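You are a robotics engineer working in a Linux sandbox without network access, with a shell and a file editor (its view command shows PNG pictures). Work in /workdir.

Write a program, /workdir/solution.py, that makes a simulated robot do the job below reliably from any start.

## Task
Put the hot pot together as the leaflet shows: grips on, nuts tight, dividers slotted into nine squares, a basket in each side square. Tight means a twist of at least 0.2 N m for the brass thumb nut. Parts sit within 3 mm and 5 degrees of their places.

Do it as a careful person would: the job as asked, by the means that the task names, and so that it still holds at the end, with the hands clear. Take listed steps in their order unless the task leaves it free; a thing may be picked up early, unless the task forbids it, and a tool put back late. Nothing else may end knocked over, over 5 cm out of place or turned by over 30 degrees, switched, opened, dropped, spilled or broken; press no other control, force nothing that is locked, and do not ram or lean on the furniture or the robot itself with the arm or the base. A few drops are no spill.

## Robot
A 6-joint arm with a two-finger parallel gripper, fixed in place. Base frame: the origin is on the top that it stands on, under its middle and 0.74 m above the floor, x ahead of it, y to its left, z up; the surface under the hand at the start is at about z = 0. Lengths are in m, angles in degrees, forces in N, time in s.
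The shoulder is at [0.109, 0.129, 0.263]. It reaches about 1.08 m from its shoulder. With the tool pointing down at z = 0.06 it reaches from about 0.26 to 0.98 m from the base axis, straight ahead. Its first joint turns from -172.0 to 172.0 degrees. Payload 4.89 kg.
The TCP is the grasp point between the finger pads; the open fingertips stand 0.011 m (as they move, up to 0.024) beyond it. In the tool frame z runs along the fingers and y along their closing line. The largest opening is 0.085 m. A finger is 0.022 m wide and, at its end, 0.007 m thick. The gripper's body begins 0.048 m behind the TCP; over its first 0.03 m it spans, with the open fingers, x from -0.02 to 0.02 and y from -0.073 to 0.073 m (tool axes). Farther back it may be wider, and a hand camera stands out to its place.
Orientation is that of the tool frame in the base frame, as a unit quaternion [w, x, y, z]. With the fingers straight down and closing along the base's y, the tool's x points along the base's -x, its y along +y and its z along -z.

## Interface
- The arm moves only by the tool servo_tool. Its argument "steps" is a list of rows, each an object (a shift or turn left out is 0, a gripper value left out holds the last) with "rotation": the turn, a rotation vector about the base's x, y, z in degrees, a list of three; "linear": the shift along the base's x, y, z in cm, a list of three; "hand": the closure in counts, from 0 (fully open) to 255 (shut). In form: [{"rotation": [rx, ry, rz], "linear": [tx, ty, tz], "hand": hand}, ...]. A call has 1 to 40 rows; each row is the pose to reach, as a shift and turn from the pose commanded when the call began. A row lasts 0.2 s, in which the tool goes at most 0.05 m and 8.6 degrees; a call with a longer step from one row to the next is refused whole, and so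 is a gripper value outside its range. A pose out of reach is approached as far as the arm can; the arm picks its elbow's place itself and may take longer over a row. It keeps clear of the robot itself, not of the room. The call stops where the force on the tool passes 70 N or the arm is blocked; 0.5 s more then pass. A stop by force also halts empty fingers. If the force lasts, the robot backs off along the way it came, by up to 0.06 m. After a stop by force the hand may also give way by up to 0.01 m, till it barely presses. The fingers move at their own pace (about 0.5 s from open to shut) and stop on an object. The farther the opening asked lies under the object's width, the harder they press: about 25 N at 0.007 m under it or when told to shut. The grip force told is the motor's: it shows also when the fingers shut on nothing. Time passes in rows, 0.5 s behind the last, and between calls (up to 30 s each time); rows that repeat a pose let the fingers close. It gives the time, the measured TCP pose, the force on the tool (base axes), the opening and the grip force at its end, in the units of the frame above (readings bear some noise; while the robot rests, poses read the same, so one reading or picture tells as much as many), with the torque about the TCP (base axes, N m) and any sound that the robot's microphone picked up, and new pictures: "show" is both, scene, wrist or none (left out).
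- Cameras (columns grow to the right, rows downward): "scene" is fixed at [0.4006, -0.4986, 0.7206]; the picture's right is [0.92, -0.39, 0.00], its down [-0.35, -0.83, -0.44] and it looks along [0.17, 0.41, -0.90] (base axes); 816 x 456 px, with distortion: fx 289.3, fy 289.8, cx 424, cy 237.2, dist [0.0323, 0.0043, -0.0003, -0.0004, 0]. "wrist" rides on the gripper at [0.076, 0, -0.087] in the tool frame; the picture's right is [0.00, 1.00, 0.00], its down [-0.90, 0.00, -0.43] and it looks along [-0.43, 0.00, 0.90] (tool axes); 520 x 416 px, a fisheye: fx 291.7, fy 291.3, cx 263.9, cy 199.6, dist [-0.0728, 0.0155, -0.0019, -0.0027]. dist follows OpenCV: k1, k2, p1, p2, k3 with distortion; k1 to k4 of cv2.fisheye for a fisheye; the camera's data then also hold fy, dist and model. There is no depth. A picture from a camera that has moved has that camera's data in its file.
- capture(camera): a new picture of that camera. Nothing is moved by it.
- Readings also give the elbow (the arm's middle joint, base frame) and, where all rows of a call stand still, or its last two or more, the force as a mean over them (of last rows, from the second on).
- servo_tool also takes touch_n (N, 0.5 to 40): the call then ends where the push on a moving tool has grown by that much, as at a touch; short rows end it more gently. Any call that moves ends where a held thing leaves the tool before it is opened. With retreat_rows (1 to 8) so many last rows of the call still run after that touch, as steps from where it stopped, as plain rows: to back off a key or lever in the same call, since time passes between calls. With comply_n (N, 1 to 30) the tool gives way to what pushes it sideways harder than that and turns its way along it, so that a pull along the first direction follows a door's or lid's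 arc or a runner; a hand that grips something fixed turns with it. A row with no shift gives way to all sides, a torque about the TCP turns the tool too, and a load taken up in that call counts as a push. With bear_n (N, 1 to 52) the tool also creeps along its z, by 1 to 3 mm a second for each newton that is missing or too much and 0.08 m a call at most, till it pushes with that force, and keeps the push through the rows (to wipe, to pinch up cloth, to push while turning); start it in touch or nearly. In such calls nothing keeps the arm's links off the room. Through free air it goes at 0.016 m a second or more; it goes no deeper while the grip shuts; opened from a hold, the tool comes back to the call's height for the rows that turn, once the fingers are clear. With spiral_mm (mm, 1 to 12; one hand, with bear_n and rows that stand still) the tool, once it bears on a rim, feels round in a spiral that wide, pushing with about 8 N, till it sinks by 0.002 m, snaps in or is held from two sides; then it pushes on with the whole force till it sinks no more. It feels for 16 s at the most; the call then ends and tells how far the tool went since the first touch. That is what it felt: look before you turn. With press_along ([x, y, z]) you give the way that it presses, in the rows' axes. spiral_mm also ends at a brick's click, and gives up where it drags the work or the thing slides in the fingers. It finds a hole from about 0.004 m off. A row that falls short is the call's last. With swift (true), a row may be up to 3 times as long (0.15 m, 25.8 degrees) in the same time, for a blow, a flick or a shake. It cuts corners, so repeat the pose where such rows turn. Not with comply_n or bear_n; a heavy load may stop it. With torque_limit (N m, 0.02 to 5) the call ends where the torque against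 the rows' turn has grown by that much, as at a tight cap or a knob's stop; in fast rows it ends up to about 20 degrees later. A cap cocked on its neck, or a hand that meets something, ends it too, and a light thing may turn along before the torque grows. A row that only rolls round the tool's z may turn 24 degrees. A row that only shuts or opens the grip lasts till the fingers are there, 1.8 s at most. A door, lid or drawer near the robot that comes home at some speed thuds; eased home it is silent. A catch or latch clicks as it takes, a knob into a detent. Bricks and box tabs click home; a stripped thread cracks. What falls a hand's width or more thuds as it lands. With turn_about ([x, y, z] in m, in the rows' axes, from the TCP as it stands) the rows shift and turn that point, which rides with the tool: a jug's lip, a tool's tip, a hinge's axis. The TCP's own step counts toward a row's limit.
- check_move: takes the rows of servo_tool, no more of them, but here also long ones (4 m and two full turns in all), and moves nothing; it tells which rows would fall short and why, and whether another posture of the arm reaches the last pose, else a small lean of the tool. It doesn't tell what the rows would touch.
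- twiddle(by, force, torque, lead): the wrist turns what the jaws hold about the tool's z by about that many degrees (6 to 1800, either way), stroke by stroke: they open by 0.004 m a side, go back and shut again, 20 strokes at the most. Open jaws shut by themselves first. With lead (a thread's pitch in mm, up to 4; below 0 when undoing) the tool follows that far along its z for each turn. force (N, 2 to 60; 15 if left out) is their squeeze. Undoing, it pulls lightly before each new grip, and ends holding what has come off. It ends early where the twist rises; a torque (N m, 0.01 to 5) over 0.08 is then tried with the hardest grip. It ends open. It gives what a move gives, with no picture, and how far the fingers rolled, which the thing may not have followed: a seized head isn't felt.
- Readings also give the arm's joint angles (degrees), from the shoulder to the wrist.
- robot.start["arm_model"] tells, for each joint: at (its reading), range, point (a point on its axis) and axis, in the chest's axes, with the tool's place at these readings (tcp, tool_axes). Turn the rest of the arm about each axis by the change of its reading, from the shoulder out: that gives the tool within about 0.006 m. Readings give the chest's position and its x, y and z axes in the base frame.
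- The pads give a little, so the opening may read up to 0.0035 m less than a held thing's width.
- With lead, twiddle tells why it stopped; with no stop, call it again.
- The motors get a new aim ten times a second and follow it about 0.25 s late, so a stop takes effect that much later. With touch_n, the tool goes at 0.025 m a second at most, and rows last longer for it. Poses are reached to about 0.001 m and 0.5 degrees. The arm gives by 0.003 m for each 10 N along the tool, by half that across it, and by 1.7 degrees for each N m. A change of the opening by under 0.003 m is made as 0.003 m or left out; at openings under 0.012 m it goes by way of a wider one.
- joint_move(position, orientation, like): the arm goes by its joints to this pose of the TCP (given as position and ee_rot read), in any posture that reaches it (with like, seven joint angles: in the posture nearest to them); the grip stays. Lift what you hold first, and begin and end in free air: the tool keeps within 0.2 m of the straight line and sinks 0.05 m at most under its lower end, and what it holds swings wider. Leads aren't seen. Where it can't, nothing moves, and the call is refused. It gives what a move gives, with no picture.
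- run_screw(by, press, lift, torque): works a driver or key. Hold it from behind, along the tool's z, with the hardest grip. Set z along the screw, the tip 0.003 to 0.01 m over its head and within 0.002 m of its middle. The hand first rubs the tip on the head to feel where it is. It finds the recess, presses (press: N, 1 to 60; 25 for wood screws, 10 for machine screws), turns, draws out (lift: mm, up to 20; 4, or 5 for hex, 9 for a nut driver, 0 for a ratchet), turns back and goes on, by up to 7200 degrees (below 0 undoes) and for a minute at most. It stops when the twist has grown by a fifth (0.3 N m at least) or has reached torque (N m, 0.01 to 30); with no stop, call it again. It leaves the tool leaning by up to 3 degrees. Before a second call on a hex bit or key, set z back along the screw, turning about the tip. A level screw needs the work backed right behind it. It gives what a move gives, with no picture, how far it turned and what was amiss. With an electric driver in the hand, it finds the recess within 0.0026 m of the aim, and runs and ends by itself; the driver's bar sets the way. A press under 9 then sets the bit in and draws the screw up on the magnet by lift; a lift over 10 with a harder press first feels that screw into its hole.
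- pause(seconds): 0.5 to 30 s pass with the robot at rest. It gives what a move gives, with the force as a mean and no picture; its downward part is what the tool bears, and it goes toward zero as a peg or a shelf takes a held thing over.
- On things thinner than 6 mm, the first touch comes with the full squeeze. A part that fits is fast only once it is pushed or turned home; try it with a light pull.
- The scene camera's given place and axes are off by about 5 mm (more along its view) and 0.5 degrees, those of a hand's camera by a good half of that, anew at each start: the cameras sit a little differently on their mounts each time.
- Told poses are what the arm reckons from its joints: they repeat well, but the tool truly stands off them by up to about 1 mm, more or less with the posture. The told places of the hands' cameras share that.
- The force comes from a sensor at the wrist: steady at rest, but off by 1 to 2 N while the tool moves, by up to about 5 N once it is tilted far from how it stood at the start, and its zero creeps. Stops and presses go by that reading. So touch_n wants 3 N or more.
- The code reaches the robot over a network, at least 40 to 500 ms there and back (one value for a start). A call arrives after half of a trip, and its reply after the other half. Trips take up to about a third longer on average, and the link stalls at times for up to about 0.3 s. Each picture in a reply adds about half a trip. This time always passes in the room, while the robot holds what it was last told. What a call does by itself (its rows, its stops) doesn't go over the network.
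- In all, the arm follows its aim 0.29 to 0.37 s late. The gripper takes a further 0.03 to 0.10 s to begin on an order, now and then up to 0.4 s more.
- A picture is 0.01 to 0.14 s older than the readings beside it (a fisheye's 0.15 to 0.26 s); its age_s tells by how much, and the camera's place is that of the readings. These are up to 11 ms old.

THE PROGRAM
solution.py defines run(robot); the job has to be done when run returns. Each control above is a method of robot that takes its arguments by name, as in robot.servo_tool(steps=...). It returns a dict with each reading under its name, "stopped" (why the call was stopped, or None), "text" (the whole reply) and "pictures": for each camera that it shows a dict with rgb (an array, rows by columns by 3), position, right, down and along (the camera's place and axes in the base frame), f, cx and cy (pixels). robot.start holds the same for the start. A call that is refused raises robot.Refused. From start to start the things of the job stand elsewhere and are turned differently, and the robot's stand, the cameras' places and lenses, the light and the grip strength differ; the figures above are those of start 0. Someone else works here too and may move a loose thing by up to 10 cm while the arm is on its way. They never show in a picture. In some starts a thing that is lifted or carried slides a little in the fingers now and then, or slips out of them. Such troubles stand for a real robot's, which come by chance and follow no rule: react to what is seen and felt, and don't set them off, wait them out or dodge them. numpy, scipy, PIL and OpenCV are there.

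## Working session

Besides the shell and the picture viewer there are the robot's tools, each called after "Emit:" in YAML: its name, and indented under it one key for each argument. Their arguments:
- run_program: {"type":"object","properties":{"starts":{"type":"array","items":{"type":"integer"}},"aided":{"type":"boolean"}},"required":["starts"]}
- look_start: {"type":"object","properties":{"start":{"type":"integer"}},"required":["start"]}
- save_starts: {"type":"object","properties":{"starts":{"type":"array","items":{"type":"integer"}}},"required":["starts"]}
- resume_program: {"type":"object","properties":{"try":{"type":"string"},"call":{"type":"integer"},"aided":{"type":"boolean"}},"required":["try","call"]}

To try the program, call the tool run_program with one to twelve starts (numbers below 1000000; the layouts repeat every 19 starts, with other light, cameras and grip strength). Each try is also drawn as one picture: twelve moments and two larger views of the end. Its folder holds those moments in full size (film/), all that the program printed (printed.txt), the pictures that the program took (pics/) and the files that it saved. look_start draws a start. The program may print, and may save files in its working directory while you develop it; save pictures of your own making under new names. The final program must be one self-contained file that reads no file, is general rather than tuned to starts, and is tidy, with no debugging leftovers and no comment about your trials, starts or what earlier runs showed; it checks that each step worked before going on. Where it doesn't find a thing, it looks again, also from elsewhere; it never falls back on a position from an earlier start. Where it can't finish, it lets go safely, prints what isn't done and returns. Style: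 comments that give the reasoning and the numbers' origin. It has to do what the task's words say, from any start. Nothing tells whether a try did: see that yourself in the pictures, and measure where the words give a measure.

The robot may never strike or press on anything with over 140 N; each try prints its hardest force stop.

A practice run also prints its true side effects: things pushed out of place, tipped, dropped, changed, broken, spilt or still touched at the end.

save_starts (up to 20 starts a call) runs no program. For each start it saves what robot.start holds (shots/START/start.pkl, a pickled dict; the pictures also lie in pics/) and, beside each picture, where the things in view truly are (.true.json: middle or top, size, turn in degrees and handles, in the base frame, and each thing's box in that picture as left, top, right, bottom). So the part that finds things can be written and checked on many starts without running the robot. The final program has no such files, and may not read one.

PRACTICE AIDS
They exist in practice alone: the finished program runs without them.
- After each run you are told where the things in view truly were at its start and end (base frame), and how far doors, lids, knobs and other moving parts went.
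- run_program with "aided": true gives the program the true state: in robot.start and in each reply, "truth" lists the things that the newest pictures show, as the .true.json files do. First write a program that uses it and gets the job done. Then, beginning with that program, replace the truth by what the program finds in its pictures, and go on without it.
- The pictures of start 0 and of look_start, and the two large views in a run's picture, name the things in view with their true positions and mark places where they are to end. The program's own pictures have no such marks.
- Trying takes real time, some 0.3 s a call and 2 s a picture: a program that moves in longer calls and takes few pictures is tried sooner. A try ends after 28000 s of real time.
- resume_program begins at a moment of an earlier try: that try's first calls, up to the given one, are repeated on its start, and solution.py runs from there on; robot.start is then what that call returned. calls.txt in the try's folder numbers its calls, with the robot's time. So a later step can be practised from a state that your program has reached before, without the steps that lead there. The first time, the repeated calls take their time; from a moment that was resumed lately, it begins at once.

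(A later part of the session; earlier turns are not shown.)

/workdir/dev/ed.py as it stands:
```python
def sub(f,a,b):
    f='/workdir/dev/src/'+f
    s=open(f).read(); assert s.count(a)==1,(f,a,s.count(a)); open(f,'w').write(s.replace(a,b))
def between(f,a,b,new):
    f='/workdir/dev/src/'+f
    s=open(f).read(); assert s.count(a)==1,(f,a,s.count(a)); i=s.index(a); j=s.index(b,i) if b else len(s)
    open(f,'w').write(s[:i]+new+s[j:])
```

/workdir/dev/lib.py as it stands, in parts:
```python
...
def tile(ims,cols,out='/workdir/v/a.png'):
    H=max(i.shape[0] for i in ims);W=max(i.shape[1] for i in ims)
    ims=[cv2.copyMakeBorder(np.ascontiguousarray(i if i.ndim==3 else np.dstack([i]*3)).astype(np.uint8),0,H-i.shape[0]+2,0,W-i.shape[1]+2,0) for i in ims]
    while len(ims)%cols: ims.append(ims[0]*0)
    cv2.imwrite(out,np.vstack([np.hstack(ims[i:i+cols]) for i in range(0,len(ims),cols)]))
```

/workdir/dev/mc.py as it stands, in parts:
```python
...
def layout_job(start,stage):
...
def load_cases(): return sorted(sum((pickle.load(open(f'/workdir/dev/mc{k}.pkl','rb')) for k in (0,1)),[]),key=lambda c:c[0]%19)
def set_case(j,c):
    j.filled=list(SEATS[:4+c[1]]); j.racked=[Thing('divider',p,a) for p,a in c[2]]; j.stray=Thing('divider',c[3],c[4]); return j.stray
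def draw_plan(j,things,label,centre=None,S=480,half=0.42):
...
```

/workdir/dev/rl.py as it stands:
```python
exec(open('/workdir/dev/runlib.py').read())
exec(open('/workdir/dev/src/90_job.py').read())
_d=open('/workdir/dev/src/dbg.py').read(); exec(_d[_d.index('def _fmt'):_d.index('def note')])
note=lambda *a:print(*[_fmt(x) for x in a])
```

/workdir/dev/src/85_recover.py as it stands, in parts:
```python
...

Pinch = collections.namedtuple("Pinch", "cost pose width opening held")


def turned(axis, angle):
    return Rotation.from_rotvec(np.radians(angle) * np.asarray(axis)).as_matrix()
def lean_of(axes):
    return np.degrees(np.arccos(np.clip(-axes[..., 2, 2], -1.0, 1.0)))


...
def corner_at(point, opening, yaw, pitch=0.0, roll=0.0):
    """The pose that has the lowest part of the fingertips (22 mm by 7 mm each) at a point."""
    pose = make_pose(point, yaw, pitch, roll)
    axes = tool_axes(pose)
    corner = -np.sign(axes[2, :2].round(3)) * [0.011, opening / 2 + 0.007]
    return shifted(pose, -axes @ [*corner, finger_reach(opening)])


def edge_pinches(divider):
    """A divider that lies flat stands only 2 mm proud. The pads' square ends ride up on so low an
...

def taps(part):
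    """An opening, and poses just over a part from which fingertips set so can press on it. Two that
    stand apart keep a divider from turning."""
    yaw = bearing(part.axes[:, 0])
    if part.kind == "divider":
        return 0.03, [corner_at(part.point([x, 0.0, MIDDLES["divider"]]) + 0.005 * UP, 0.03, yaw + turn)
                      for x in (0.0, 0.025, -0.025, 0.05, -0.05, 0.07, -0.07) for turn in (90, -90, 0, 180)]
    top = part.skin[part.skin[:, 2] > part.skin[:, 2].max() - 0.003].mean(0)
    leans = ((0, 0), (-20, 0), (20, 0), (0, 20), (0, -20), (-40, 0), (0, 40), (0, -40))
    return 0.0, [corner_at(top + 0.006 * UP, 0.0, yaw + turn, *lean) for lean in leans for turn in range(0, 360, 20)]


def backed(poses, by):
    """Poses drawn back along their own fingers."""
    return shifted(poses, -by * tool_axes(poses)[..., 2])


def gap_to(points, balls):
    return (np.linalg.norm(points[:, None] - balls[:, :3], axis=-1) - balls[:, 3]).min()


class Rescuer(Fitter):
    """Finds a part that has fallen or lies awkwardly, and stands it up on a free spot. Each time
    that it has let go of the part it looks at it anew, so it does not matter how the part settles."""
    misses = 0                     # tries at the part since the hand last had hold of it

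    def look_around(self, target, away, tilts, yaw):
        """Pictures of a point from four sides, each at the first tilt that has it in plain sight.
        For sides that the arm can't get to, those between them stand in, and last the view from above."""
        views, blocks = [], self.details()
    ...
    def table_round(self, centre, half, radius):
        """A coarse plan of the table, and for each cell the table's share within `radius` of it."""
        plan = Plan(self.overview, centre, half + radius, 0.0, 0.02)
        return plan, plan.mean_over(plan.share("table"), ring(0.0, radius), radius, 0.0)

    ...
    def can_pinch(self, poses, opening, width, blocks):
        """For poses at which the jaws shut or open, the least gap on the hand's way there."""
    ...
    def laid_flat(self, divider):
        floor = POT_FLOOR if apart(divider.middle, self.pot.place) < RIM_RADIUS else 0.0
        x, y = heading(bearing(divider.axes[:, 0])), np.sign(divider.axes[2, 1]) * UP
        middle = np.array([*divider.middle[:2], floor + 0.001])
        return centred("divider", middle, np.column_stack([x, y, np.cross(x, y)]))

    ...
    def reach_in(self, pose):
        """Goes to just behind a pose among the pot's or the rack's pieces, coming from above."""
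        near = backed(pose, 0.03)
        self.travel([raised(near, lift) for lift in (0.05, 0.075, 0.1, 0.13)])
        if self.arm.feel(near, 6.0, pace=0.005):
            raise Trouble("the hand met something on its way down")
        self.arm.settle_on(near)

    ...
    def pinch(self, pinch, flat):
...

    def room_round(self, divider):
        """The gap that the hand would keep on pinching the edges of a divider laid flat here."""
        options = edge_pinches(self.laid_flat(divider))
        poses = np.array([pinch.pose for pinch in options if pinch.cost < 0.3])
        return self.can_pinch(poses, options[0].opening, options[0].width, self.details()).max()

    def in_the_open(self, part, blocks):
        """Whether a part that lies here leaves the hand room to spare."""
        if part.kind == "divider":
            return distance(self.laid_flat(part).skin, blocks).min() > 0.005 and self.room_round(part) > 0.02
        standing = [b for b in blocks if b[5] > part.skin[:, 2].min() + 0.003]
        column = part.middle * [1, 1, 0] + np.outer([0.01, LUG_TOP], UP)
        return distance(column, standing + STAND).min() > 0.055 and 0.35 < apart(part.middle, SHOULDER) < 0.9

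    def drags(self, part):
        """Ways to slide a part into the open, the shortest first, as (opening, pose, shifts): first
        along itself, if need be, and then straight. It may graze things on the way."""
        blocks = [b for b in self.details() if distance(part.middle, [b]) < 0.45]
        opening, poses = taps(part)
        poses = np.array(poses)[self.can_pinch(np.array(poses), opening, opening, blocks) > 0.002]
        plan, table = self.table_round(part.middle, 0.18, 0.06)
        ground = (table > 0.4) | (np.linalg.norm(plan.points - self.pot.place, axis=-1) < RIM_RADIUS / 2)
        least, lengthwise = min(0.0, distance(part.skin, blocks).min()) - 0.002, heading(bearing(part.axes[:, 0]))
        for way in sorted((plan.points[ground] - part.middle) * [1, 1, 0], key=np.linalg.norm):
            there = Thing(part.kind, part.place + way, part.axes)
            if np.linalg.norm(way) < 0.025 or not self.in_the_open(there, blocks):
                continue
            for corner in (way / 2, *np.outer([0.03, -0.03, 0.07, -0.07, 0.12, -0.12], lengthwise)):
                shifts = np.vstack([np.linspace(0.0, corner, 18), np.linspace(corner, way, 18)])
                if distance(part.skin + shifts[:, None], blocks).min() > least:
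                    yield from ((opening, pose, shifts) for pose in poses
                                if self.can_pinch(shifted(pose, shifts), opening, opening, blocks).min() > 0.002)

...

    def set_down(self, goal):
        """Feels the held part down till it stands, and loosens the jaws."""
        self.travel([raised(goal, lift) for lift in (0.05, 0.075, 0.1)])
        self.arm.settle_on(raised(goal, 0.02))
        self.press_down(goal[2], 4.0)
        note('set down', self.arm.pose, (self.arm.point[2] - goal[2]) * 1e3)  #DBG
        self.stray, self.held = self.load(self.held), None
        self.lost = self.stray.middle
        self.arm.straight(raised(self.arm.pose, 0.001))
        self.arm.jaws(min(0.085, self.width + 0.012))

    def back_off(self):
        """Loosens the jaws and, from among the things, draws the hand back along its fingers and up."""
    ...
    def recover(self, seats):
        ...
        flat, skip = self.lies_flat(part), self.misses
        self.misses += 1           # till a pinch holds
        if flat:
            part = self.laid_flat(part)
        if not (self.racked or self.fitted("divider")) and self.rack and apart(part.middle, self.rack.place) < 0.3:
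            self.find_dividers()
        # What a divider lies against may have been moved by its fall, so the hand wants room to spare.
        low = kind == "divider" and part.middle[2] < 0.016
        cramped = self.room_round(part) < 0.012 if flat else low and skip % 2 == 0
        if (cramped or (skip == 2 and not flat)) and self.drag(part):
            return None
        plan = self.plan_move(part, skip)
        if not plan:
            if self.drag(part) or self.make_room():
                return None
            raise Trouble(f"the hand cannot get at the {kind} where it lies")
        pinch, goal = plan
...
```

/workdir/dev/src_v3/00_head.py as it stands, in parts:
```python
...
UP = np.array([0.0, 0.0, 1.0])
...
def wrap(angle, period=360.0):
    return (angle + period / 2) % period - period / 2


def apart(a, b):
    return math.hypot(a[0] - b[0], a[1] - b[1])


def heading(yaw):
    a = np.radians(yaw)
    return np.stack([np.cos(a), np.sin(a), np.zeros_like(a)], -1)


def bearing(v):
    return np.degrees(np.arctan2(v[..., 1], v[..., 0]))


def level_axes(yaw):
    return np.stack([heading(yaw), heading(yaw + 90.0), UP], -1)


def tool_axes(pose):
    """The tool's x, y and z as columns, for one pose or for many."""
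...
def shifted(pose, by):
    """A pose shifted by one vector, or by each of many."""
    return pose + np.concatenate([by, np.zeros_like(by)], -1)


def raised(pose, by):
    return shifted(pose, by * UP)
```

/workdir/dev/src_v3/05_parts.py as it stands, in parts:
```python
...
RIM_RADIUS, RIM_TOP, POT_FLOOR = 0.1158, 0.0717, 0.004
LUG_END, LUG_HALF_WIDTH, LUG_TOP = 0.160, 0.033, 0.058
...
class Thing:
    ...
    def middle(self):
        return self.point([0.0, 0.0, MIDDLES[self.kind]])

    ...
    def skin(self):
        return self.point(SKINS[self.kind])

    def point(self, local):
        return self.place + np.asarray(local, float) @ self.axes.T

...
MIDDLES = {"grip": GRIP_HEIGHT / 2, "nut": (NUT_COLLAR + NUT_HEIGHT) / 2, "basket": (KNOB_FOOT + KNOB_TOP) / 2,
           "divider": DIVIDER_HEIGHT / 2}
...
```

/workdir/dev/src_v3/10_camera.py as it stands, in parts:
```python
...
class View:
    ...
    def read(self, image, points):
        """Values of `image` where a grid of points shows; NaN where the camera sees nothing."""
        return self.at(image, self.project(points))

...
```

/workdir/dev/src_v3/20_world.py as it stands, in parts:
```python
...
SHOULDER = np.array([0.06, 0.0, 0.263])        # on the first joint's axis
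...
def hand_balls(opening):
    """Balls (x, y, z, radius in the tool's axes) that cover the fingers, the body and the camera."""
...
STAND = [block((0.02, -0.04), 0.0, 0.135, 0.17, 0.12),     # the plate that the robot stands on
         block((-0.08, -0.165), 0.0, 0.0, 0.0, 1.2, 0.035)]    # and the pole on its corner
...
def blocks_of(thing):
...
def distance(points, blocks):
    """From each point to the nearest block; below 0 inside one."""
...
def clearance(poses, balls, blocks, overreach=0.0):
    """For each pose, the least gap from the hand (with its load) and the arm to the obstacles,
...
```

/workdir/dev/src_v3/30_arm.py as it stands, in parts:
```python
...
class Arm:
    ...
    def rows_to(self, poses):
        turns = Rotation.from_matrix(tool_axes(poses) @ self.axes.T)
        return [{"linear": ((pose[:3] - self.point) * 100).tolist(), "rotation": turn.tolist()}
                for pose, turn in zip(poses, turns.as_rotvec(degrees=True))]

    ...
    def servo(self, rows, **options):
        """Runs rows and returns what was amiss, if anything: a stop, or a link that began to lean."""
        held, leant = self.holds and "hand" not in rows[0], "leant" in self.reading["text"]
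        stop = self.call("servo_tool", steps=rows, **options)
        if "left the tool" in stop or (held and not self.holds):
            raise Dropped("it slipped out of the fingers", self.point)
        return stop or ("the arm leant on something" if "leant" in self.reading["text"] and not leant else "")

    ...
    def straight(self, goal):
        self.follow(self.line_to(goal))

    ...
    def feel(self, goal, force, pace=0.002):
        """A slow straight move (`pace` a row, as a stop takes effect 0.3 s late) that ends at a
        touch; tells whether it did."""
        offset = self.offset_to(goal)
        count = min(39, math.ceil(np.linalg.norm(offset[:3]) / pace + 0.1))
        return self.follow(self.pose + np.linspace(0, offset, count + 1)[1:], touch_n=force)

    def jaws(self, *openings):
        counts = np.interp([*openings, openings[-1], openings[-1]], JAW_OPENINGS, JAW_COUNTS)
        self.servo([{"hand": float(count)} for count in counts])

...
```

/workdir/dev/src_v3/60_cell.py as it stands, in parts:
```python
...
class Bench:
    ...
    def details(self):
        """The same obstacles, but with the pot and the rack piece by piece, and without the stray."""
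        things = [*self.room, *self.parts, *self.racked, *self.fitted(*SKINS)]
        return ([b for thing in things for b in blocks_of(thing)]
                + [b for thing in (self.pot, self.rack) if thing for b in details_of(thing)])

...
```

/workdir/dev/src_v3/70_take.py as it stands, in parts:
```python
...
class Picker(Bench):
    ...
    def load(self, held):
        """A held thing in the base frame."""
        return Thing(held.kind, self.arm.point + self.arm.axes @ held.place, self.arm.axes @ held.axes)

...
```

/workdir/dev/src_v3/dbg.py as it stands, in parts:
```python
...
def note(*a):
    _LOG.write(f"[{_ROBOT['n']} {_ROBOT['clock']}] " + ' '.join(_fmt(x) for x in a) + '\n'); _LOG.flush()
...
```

```bash
cd /workdir/dev; cat > /tmp/e.py <<'E'
exec(open('ed.py').read())
s=open('src/85_recover.py').read()
a=s.index('def taps(part):'); b=s.index('def backed(')
s=s[:a]+'''def taps(part):
    """An opening, and sets of poses just over a part from which fingertips set so can press on it,
    each with the rate (radians a metre) at which it turns if they go sideways. They can't twist a
    divider, but it trails after them: pulled sideways 7 cm from its middle, it turns about a point
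    10.5 cm beyond that, as a radius of gyration of 86 mm has it."""
    yaw = bearing(part.axes[:, 0])
    if part.kind == "divider":
        return 0.03, [(np.array([corner_at(part.point([x, 0.0, MIDDLES["divider"]]) + 0.005 * UP, 0.03, yaw + turn)
                                 for turn in (90, -90, 0, 180)]), x / (x ** 2 + 0.086 ** 2))
                      for x in (0.0, 0.04, -0.04, 0.075, -0.075)]
    top = part.skin[part.skin[:, 2] > part.skin[:, 2].max() - 0.003].mean(0)
    leans = ((0, 0), (-20, 0), (20, 0), (0, 20), (0, -20), (-40, 0), (0, 40), (0, -40))
    return 0.0, [(np.array([corner_at(top + 0.006 * UP, 0.0, yaw + turn, *lean)
                            for lean in leans for turn in range(0, 360, 20)]), 0.0)]


def trailing(part, hitch, rate, angle):
    """For each centimetre that a point of a part is pulled at an angle to its length: how the poses
    of the fingers change, and where the part then is (along a tractrix)."""
    lengths, half = np.arange(0.0, 0.205, 0.01), math.radians(angle) / 2
    turns = angle - 2 * np.degrees(np.arctan2(math.sin(half) * np.exp(-rate * lengths), math.cos(half)))
    shifts = np.outer(lengths, heading(bearing(part.axes[:, 0]) + angle))
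    spins = Rotation.from_euler("z", turns[:, None], degrees=True).as_matrix()
    return (np.column_stack([shifts, np.outer(turns, X)]),
            [Thing(part.kind, hitch + shift + spin @ (part.place - hitch), spin @ part.axes)
             for shift, spin in zip(shifts, spins)])


'''+s[b:]
a=s.index('    def drags(self, part):'); b=s.index('    def set_down(')
s=s[:a]+'''    def slides(self, part, blocks):
        """The straight drags that a part allows, the shortest first, as (opening, poses, where it
        ends). What it touches at first it may graze, but it has to draw away from that."""
        opening, groups = taps(part)
        found = []
        for poses, rate in groups:
            poses = poses[self.can_pinch(poses, opening, opening, blocks) > 0.002][:12]
            for angle in np.arange(-165.0, 181.0, 15.0) if len(poses) else ():
                changes, places = trailing(part, poses[0, :3], rate, angle)
                gaps = distance(np.array([place.skin[::2] for place in places]), blocks + STAND).min(1)
                least = np.minimum(0.002, min(0.0, gaps[0]) - 0.002 + 0.0003 * np.arange(len(gaps)))
                paths = poses[:, None] + changes[np.minimum.accumulate(gaps > least)]
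                free = clearance(paths.reshape(-1, 6), hand_balls(opening), blocks).reshape(len(poses), -1) > 0.002
                steps = np.minimum.accumulate(free, axis=1).sum(1)
                found += [(opening, paths[np.argmax(steps > k), :k + 1], places[k]) for k in range(2, steps.max())]
        return sorted(found, key=lambda slide: len(slide[1]))

    def drags(self, part):
        """The first drags, as (opening, poses, where the part ends), of the ways to get a part into the
        open; the ways with the fewest first. The search tells places apart by 2 cm and 10 degrees."""
        blocks = [b for b in self.details() if distance(part.middle, [b]) < 0.55]
        if apart(part.middle, self.pot.place) > RIM_RADIUS:    # from outside, the pot may count as solid
            blocks = [b for b in blocks if apart(b, self.pot.place) > RIM_RADIUS] + blocks_of(self.pot)[:1]
        plan, table = self.table_round(part.middle, 0.35, 0.06)
        hidden = distance(plan.points, [blocks_of(thing)[0] for thing in (self.pot, self.rack) if thing]) < 0.03
        ground = plan.points[(table > 0.5) | hidden]
        queue, seen = collections.deque([(part, None)]), set()
        for _ in range(60):
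            if not queue:
                return
            here, first = queue.popleft()
            for slide in self.slides(here, blocks):
                opening, poses, there = slide
                key = (*np.round(there.middle[:2] / 0.02), round(bearing(there.axes[:, 0]) / 10))
                if key in seen or np.linalg.norm((ground - there.middle)[:, :2], axis=1).min() > 0.015:
                    continue
                seen.add(key)
                if self.can_pinch(poses[-1:], opening, opening, blocks) > 0.002:
                    if self.in_the_open(there, blocks):
                        yield first or slide
                    queue.append((there, first or slide))

    def drag(self, part):
        """Slides a part under the pads, which hold better on it than it does on the table; tells
        whether there was a way to do that."""
        for opening, poses, there in itertools.islice(self.drags(part), 6):
            self.arm.jaws(opening)
            with contextlib.suppress(NoWay):
                self.reach_in(poses[0])
                self.arm.feel(raised(poses[0], -0.01), 4.0)
                self.stray = there
                rows = self.arm.pose + ndimage.zoom(poses - poses[0], (36 / len(poses), 1), order=1)
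                self.arm.servo(self.arm.rows_to(rows), bear_n=10.0, press_along=[0, 0, -1])
                note('dragged', (poses[-1] - poses[0])[:4] * [1e3, 1e3, 1e3, 1], 'to', there.middle, bearing(there.axes[:, 0]), self.arm.reading['ft_force'])  #DBG
                self.arm.straight(raised(self.arm.pose, 0.005))
                self.back_off()
                return True
        return False

'''+s[b:]
s=s.replace('''    def room_round(self, divider):''','''    def room_round(self, divider, blocks):''').replace('options[0].width, self.details()).max()','options[0].width, blocks).max()')
s=s.replace("self.room_round(part) > 0.02","self.room_round(part, blocks) > 0.018").replace("self.room_round(part) < 0.012","self.room_round(part, self.details()) < 0.012")
open('src/85_recover.py','w').write(s)
E
python /tmp/e.py
cat > m2.py <<'E'
exec(open('/workdir/dev/mc.py').read())
k=int(sys.argv[1]); lays=[int(x) for x in sys.argv[2].split(',')] if len(sys.argv)>2 else range(19)
C=load_cases(); res=[]
for lay in list(lays)[k::2]:
    cs=[c for c in C if c[0]%19==lay]; j=layout_job(cs[0][0],0); line=''; ts=[]
    for c in cs:
        d=set_case(j,c); n=0; path=[d]
        while j.room_round(d,j.details())<0.012 and n<6:
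            t=time.time(); s=next(j.drags(d),None); ts.append(time.time()-t)
            if not s: n=-1; break
            d=j.stray=s[2]; n+=1; path.append(d)
        line+='X' if n<0 else str(n); res.append((c,n,[(p.place,p.axes) for p in path]))
    print(lay,''.join(c[6] for c in cs),line,'time mean %.1f max %.1f'%(np.mean(ts),max(ts)),flush=True)
    pickle.dump(res,open(f'/workdir/dev/m2_{k}.pkl','wb'))
E
(OMP_NUM_THREADS=1 timeout 570 python m2.py 0 9,12,15,17 > /tmp/m0.txt 2>&1 &  OMP_NUM_THREADS=1 timeout 570 python m2.py 1 9,12,15,17 > /tmp/m1.txt 2>&1; wait); cat /tmp/m0.txt /tmp/m1.txt | sort -n
```

```text
9 XXXXXXXXXXXX 23X333X62433 time mean 3.1 max 9.3
12 XXXXXXXXXXXX X3X33XX4XXX3 time mean 7.9 max 17.4
15 XXXXXXXdXXXX 22X22XX12323 time mean 2.8 max 8.6
17 mX.XX.XXmXXX X302X0X2X2XX time mean 10.9 max 24.1
```

```bash
cd /workdir/dev; cat > v2.py <<'E'
exec(open('/workdir/dev/mc.py').read())
R=sum((pickle.load(open(f'/workdir/dev/m2_{k}.pkl','rb')) for k in (0,1)),[])
bad=[r for r in R if r[1]<0 or r[1]>=5]; print(len(bad),'of',len(R))
ims=[]; off=int(sys.argv[1]) if len(sys.argv)>1 else 0; st=max(1,len(bad)//12) if len(sys.argv)<3 else 1
for c,n,path in bad[off::st][:12]:
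    j=layout_job(c[0],0); set_case(j,c); d=j.stray=Thing('divider',*path[-1]); reached=[]
    old=j.in_the_open
    def spy(p,b): reached.append(p); return False
    j.in_the_open=spy; next(j.drags(d),None)
    best=max([j.room_round(p,j.details()) for p in reached[::3]],default=-1)
    ims.append(draw_plan(j,[(p,(255,180,100)) for p in reached[::max(1,len(reached)//40)]]+[(Thing('divider',*p),(0,160,0)) for p in path[:-1]]+[(d,(0,0,255))],f'{c[0]%19} n{n} r{len(reached)} {best*1e3:.0f}',S=380,half=0.36))
tile(ims,4)
E
python v2.py
```

```text
19 of 48
```

View /workdir/v/a.png

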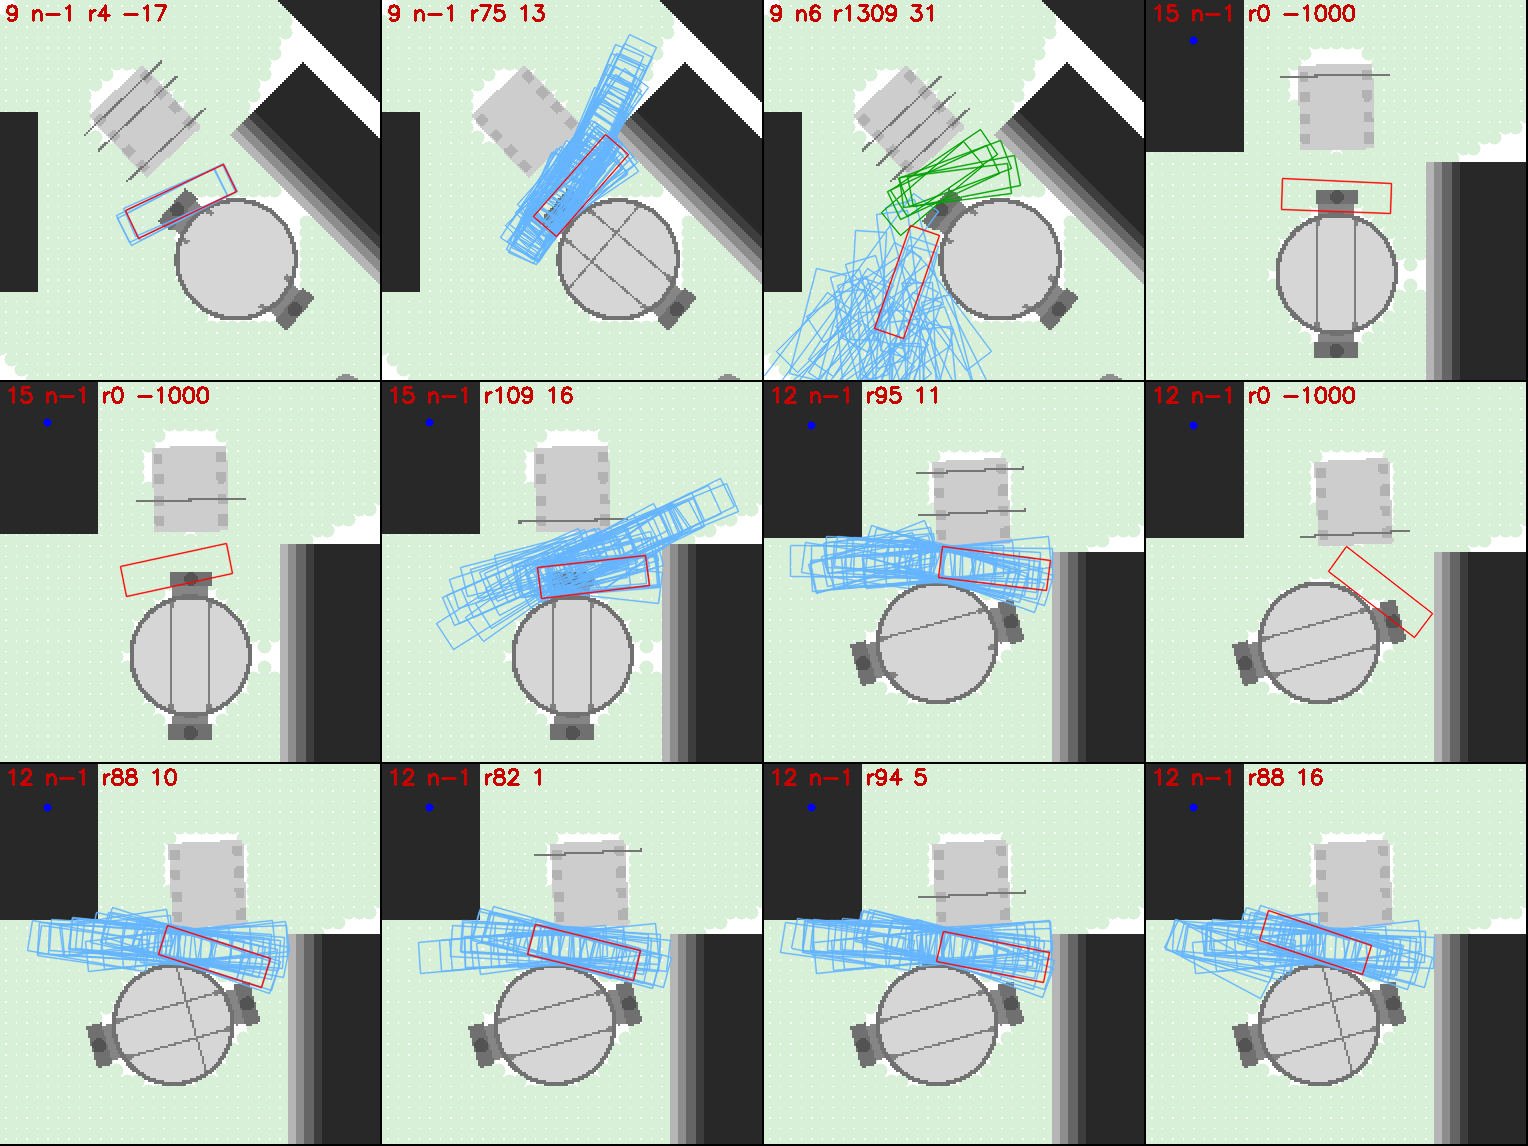

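```bash
cd /workdir/dev; cat > /tmp/e.py <<'E'
s=open('src/85_recover.py').read()
a=s.index('def taps(part):'); b=s.index('def backed(')
s=s[:a]+'''def taps(part):
    """An opening, and the points at which fingertips set so can press on a part, each with the poses
    just over it, the most upright first."""
    if part.kind == "divider":
        spots = [(0.0, 0.0), (0.04, 0.0), (-0.04, 0.0), *itertools.product((0.08, -0.08), (0.0, 0.015, -0.015))]
        opening, points = 0.014, [part.point([x, 0.0, MIDDLES["divider"] + z]) for x, z in spots]
    else:
        opening, points = 0.0, [part.skin[part.skin[:, 2] > part.skin[:, 2].max() - 0.003].mean(0)]
    leans = ((0, 0), (-20, 0), (20, 0), (0, 20), (0, -20), (-40, 0), (0, 40), (0, -40))
    yaws = bearing(part.axes[:, 0]) + np.arange(0.0, 360.0, 30.0)
    poses = np.array([corner_at(0.006 * UP, opening, yaw, *lean) for lean in leans for yaw in yaws])
    return opening, [(point, shifted(poses, point)) for point in points]


def trailing(part, hitch, yaw):
    """The shift and the turn of a part, about the point at which it is pulled one way, for each
    centimetre of that. Fingertips can't twist a divider, but it trails after them along a tractrix:
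    pulled sideways 7 cm from its middle, it turns about a point 10.5 cm beyond that, as a radius of
    gyration of 86 mm has it."""
    lengths, lever = np.arange(0.0, 0.205, 0.01), apart(hitch, part.middle) * (part.kind == "divider")
    angle, fading = wrap(yaw - bearing(hitch - part.middle)), np.exp(-lengths * lever / (lever ** 2 + 0.086 ** 2))
    cosine, sine, _ = heading(angle / 2)
    return np.outer(lengths, heading(yaw)), angle - 2 * np.degrees(np.arctan2(sine * fading, cosine))


'''+s[b:]
s=s.replace('''Pinch = collections.namedtuple("Pinch", "cost pose width opening held")
''','''Pinch = collections.namedtuple("Pinch", "cost pose width opening held")
Slide = collections.namedtuple("Slide", "opening poses end")
AMPLE = 0.02                                   # room round the hand that is all it needs
''')
a=s.index('    def room_round('); b=s.index('    def drag(self, part):')
s=s[:a]+'''    def room_round(self, part, blocks):
        """The gap that the hand would keep on pinching a part here, a divider lying flat."""
        if part.kind == "divider":
            flat = self.laid_flat(part)
            if distance(flat.skin, blocks).min() < -0.002:
                return -1.0
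            options = [pinch for pinch in edge_pinches(flat) if pinch.cost < 0.3]
            poses = np.array([pinch.pose for pinch in options])
            return self.can_pinch(poses, options[0].opening, options[0].width, blocks).max()
        standing = [b for b in blocks if b[5] > part.skin[:, 2].min() + 0.003]
        column = part.middle * [1, 1, 0] + np.outer([0.01, LUG_TOP], UP)
        return distance(column, standing + STAND).min() - 0.035 if 0.35 < apart(part.middle, SHOULDER) < 0.9 else -1.0

    def slides(self, part, blocks):
        """The straight drags that a part allows, the shortest first. What it touches at first it may
        graze, but it has to draw away from that."""
        opening, spots = taps(part)
        found = []
        for hitch, poses in spots:
            gaps = self.can_pinch(poses, opening, opening, blocks)
            order = np.argsort(0.0002 * lean_of(tool_axes(poses)) - np.minimum(gaps, AMPLE))
            poses = poses[order[gaps[order] > 0.002][:12]]
            for yaw in bearing(part.axes[:, 0]) + np.arange(0.0, 360.0, 15.0) if len(poses) else ():
                shifts, turns = trailing(part, hitch, yaw)
                places = [Thing(part.kind, hitch + shift + spin @ (part.place - hitch), spin @ part.axes)
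                          for shift, spin in zip(shifts, level_axes(turns))]
                gaps = distance(np.array([place.skin[::2] for place in places]), blocks + STAND).min(1)
                least = np.minimum(0.002, min(0.0, gaps[0]) - 0.002 + 0.0003 * np.arange(len(gaps)))
                paths = poses[:, None] + np.outer(turns, np.eye(6)[3])
                paths[..., :3] = hitch + shifts + np.einsum("kij,nj->nki", level_axes(turns), poses[:, :3] - hitch)
                paths = paths[:, np.minimum.accumulate(gaps > least)]
                free = clearance(paths.reshape(-1, 6), hand_balls(opening), blocks).reshape(len(poses), -1) > 0.002
                steps = np.minimum.accumulate(free, axis=1).sum(1)
                found += [Slide(opening, paths[np.argmax(steps > k), :k + 1], places[k]) for k in range(2, steps.max())]
        return sorted(found, key=lambda slide: len(slide.poses))

    def drags(self, part):
        """The first slides of the ways to get a part to where the hand has more room, the best first.
        The search tells places apart by 2 cm and 10 degrees, and goes on from the one that is the
        farthest from those it has tried, as the way out from between the pot and the rack may wind."""
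        blocks = [b for b in self.details() if distance(part.middle, [b]) < 0.55]
        if apart(part.middle, self.pot.place) > RIM_RADIUS:    # from outside, the pot may count as solid
            blocks = [b for b in blocks if apart(b, self.pot.place) > RIM_RADIUS] + blocks_of(self.pot)[:1]
        plan, table = self.table_round(part.middle, 0.35, 0.06)
        covered = distance(plan.points, [blocks_of(thing)[0] for thing in (self.pot, self.rack) if thing]) < 0.03
        ground = plan.points[(table > 0.5) | covered, :2]
        enough = np.clip(self.room_round(part, blocks) + 0.004, 0.006, AMPLE)
        here, way, tried, waiting, seen, rated = part, [], [], [], set(), []
        for _ in range(50):
            for slide in self.slides(here, blocks):
                key = (*np.round(slide.end.middle[:2] / 0.02), round(bearing(slide.end.axes[:, 0]) / 10))
                if key in seen or np.linalg.norm(ground - slide.end.middle[:2], axis=1).min(initial=1.0) > 0.015:
                    continue
                seen.add(key)
                if self.can_pinch(slide.poses[-1:], slide.opening, slide.opening, blocks) > 0.002:
                    waiting.append([*way, slide])
                    rated.append((min(AMPLE, self.room_round(slide.end, blocks)), waiting[-1]))
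                    if sum(room == AMPLE for room, _ in rated) > 5:
                        break
            if not waiting or any(room == AMPLE for room, _ in rated):
                break
            tried.append(here.skin)
            way = waiting.pop(np.argmax([np.linalg.norm(way[-1].end.skin - tried, axis=-1).max(1).min() - 0.02 * len(way)
                                         for way in waiting]))
            here = way[-1].end
        rated.sort(key=lambda pair: 0.001 * len(pair[1]) - pair[0])
        return [way[0] for room, way in rated if room >= enough]

'''+s[b:]
s=s.replace("in itertools.islice(self.drags(part), 6):","in self.drags(part)[:6]:")
open('src/85_recover.py','w').write(s)
s=open('src/00_head.py').read()
s=s.replace("return np.stack([heading(yaw), heading(yaw + 90.0), UP], -1)","return np.stack(np.broadcast_arrays(heading(yaw), heading(yaw + 90.0), UP), -1)")
open('src/00_head.py','w').write(s)
for f in ('m2.py','v2.py'):
    s=open(f).read().replace("next(j.drags(d),None)","next(iter(j.drags(d)),None)").replace("old=j.in_the_open","old=j.room_round").replace("reached.append(p); return False","reached.append(p); return old(p,b)").replace("j.in_the_open=spy","j.room_round=spy").replace("j.room_round(p,j.details()) for p in reached","old(p,j.details()) for p in reached").replace("if not s: n=-1; break","if not s: n=-1 if j.room_round(d,j.details())<0.006 else n; break")
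    open(f,'w').write(s)
E
python /tmp/e.py
(OMP_NUM_THREADS=1 timeout 1500 python m2.py 0 9,12,15,17 > /tmp/m0.txt 2>&1 &  OMP_NUM_THREADS=1 timeout 1500 python m2.py 1 9,12,15,17 > /tmp/m1.txt 2>&1; wait); cat /tmp/m0.txt /tmp/m1.txt | sort -n
```

```text
9 XXXXXXXXXXXX 221221221122 time mean 2.2 max 3.4
12 XXXXXXXXXXXX 335223332223 time mean 2.6 max 5.6
15 XXXXXXXdXXXX 122111212212 time mean 2.6 max 4.1
17 mX.XX.XXmXXX 110210222223 time mean 3.3 max 5.4
```

```bash
cd /workdir/dev; (OMP_NUM_THREADS=1 timeout 560 python m2.py 0 0,1,2,3,4,5,6,7,8,10,11,13,14,16,18 > /tmp/m0.txt 2>&1 &  OMP_NUM_THREADS=1 timeout 560 python m2.py 1 0,1,2,3,4,5,6,7,8,10,11,13,14,16,18 > /tmp/m1.txt 2>&1; wait); cat /tmp/m0.txt /tmp/m1.txt | sort -n; grep -n -A17 '    def drag(self' src/85_recover.py
```

```text
0 Xdddddddd.dd 111111111011 time mean 1.9 max 3.6
1 XddXddXdddXd 111121111111 time mean 2.3 max 4.7
2 ddddddd.ddd. 111111101110 time mean 2.1 max 2.8
3 dXXXmddXXddX 111111111112 time mean 1.9 max 3.3
4 .XXdXddddXXd 021111111221 time mean 2.5 max 3.9
5 dddddddddddd 211111111111 time mean 2.2 max 3.8
6 dXXdXXXdmXXX 112111111121 time mean 2.2 max 3.5
7 ddddddXddddd 111111111111 time mean 2.4 max 2.8
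8 dddd.dddXddd 111101111111 time mean 1.7 max 2.0
10 dd.ddddd.ddd 110111110111 time mean 1.9 max 2.4
11 dddddddddddX 122221121222 time mean 1.7 max 3.4
13 ddd.dddddddd 111011111111 time mean 2.1 max 2.6
14 XdXdddddXddd 111111111111 time mean 2.1 max 2.5
16 dd.dddd.dd.d 110111101101 time mean 2.6 max 3.3
18 dXXXXXdddXdX 121111111211 time mean 1.5 max 2.3
434:    def drag(self, part):
435-        """Slides a part under the pads, which hold better on it than it does on the table; tells
436-        whether there was a way to do that."""
437-        for opening, poses, there in self.drags(part)[:6]:
438-            self.arm.jaws(opening)
439-            with contextlib.suppress(NoWay):
440-                self.reach_in(poses[0])
441-                self.arm.feel(raised(poses[0], -0.01), 4.0)
442-                self.stray = there
443-                rows = self.arm.pose + ndimage.zoom(poses - poses[0], (36 / len(poses), 1), order=1)
444-                self.arm.servo(self.arm.rows_to(rows), bear_n=10.0, press_along=[0, 0, -1])
445-                note('dragged', (poses[-1] - poses[0])[:4] * [1e3, 1e3, 1e3, 1], 'to', there.middle, bearing(there.axes[:, 0]), self.arm.reading['ft_force'])  #DBG
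446-                self.arm.straight(raised(self.arm.pose, 0.005))
447-                self.back_off()
448-                return True
449-        return False
450-
451-    def set_down(self, goal):
```

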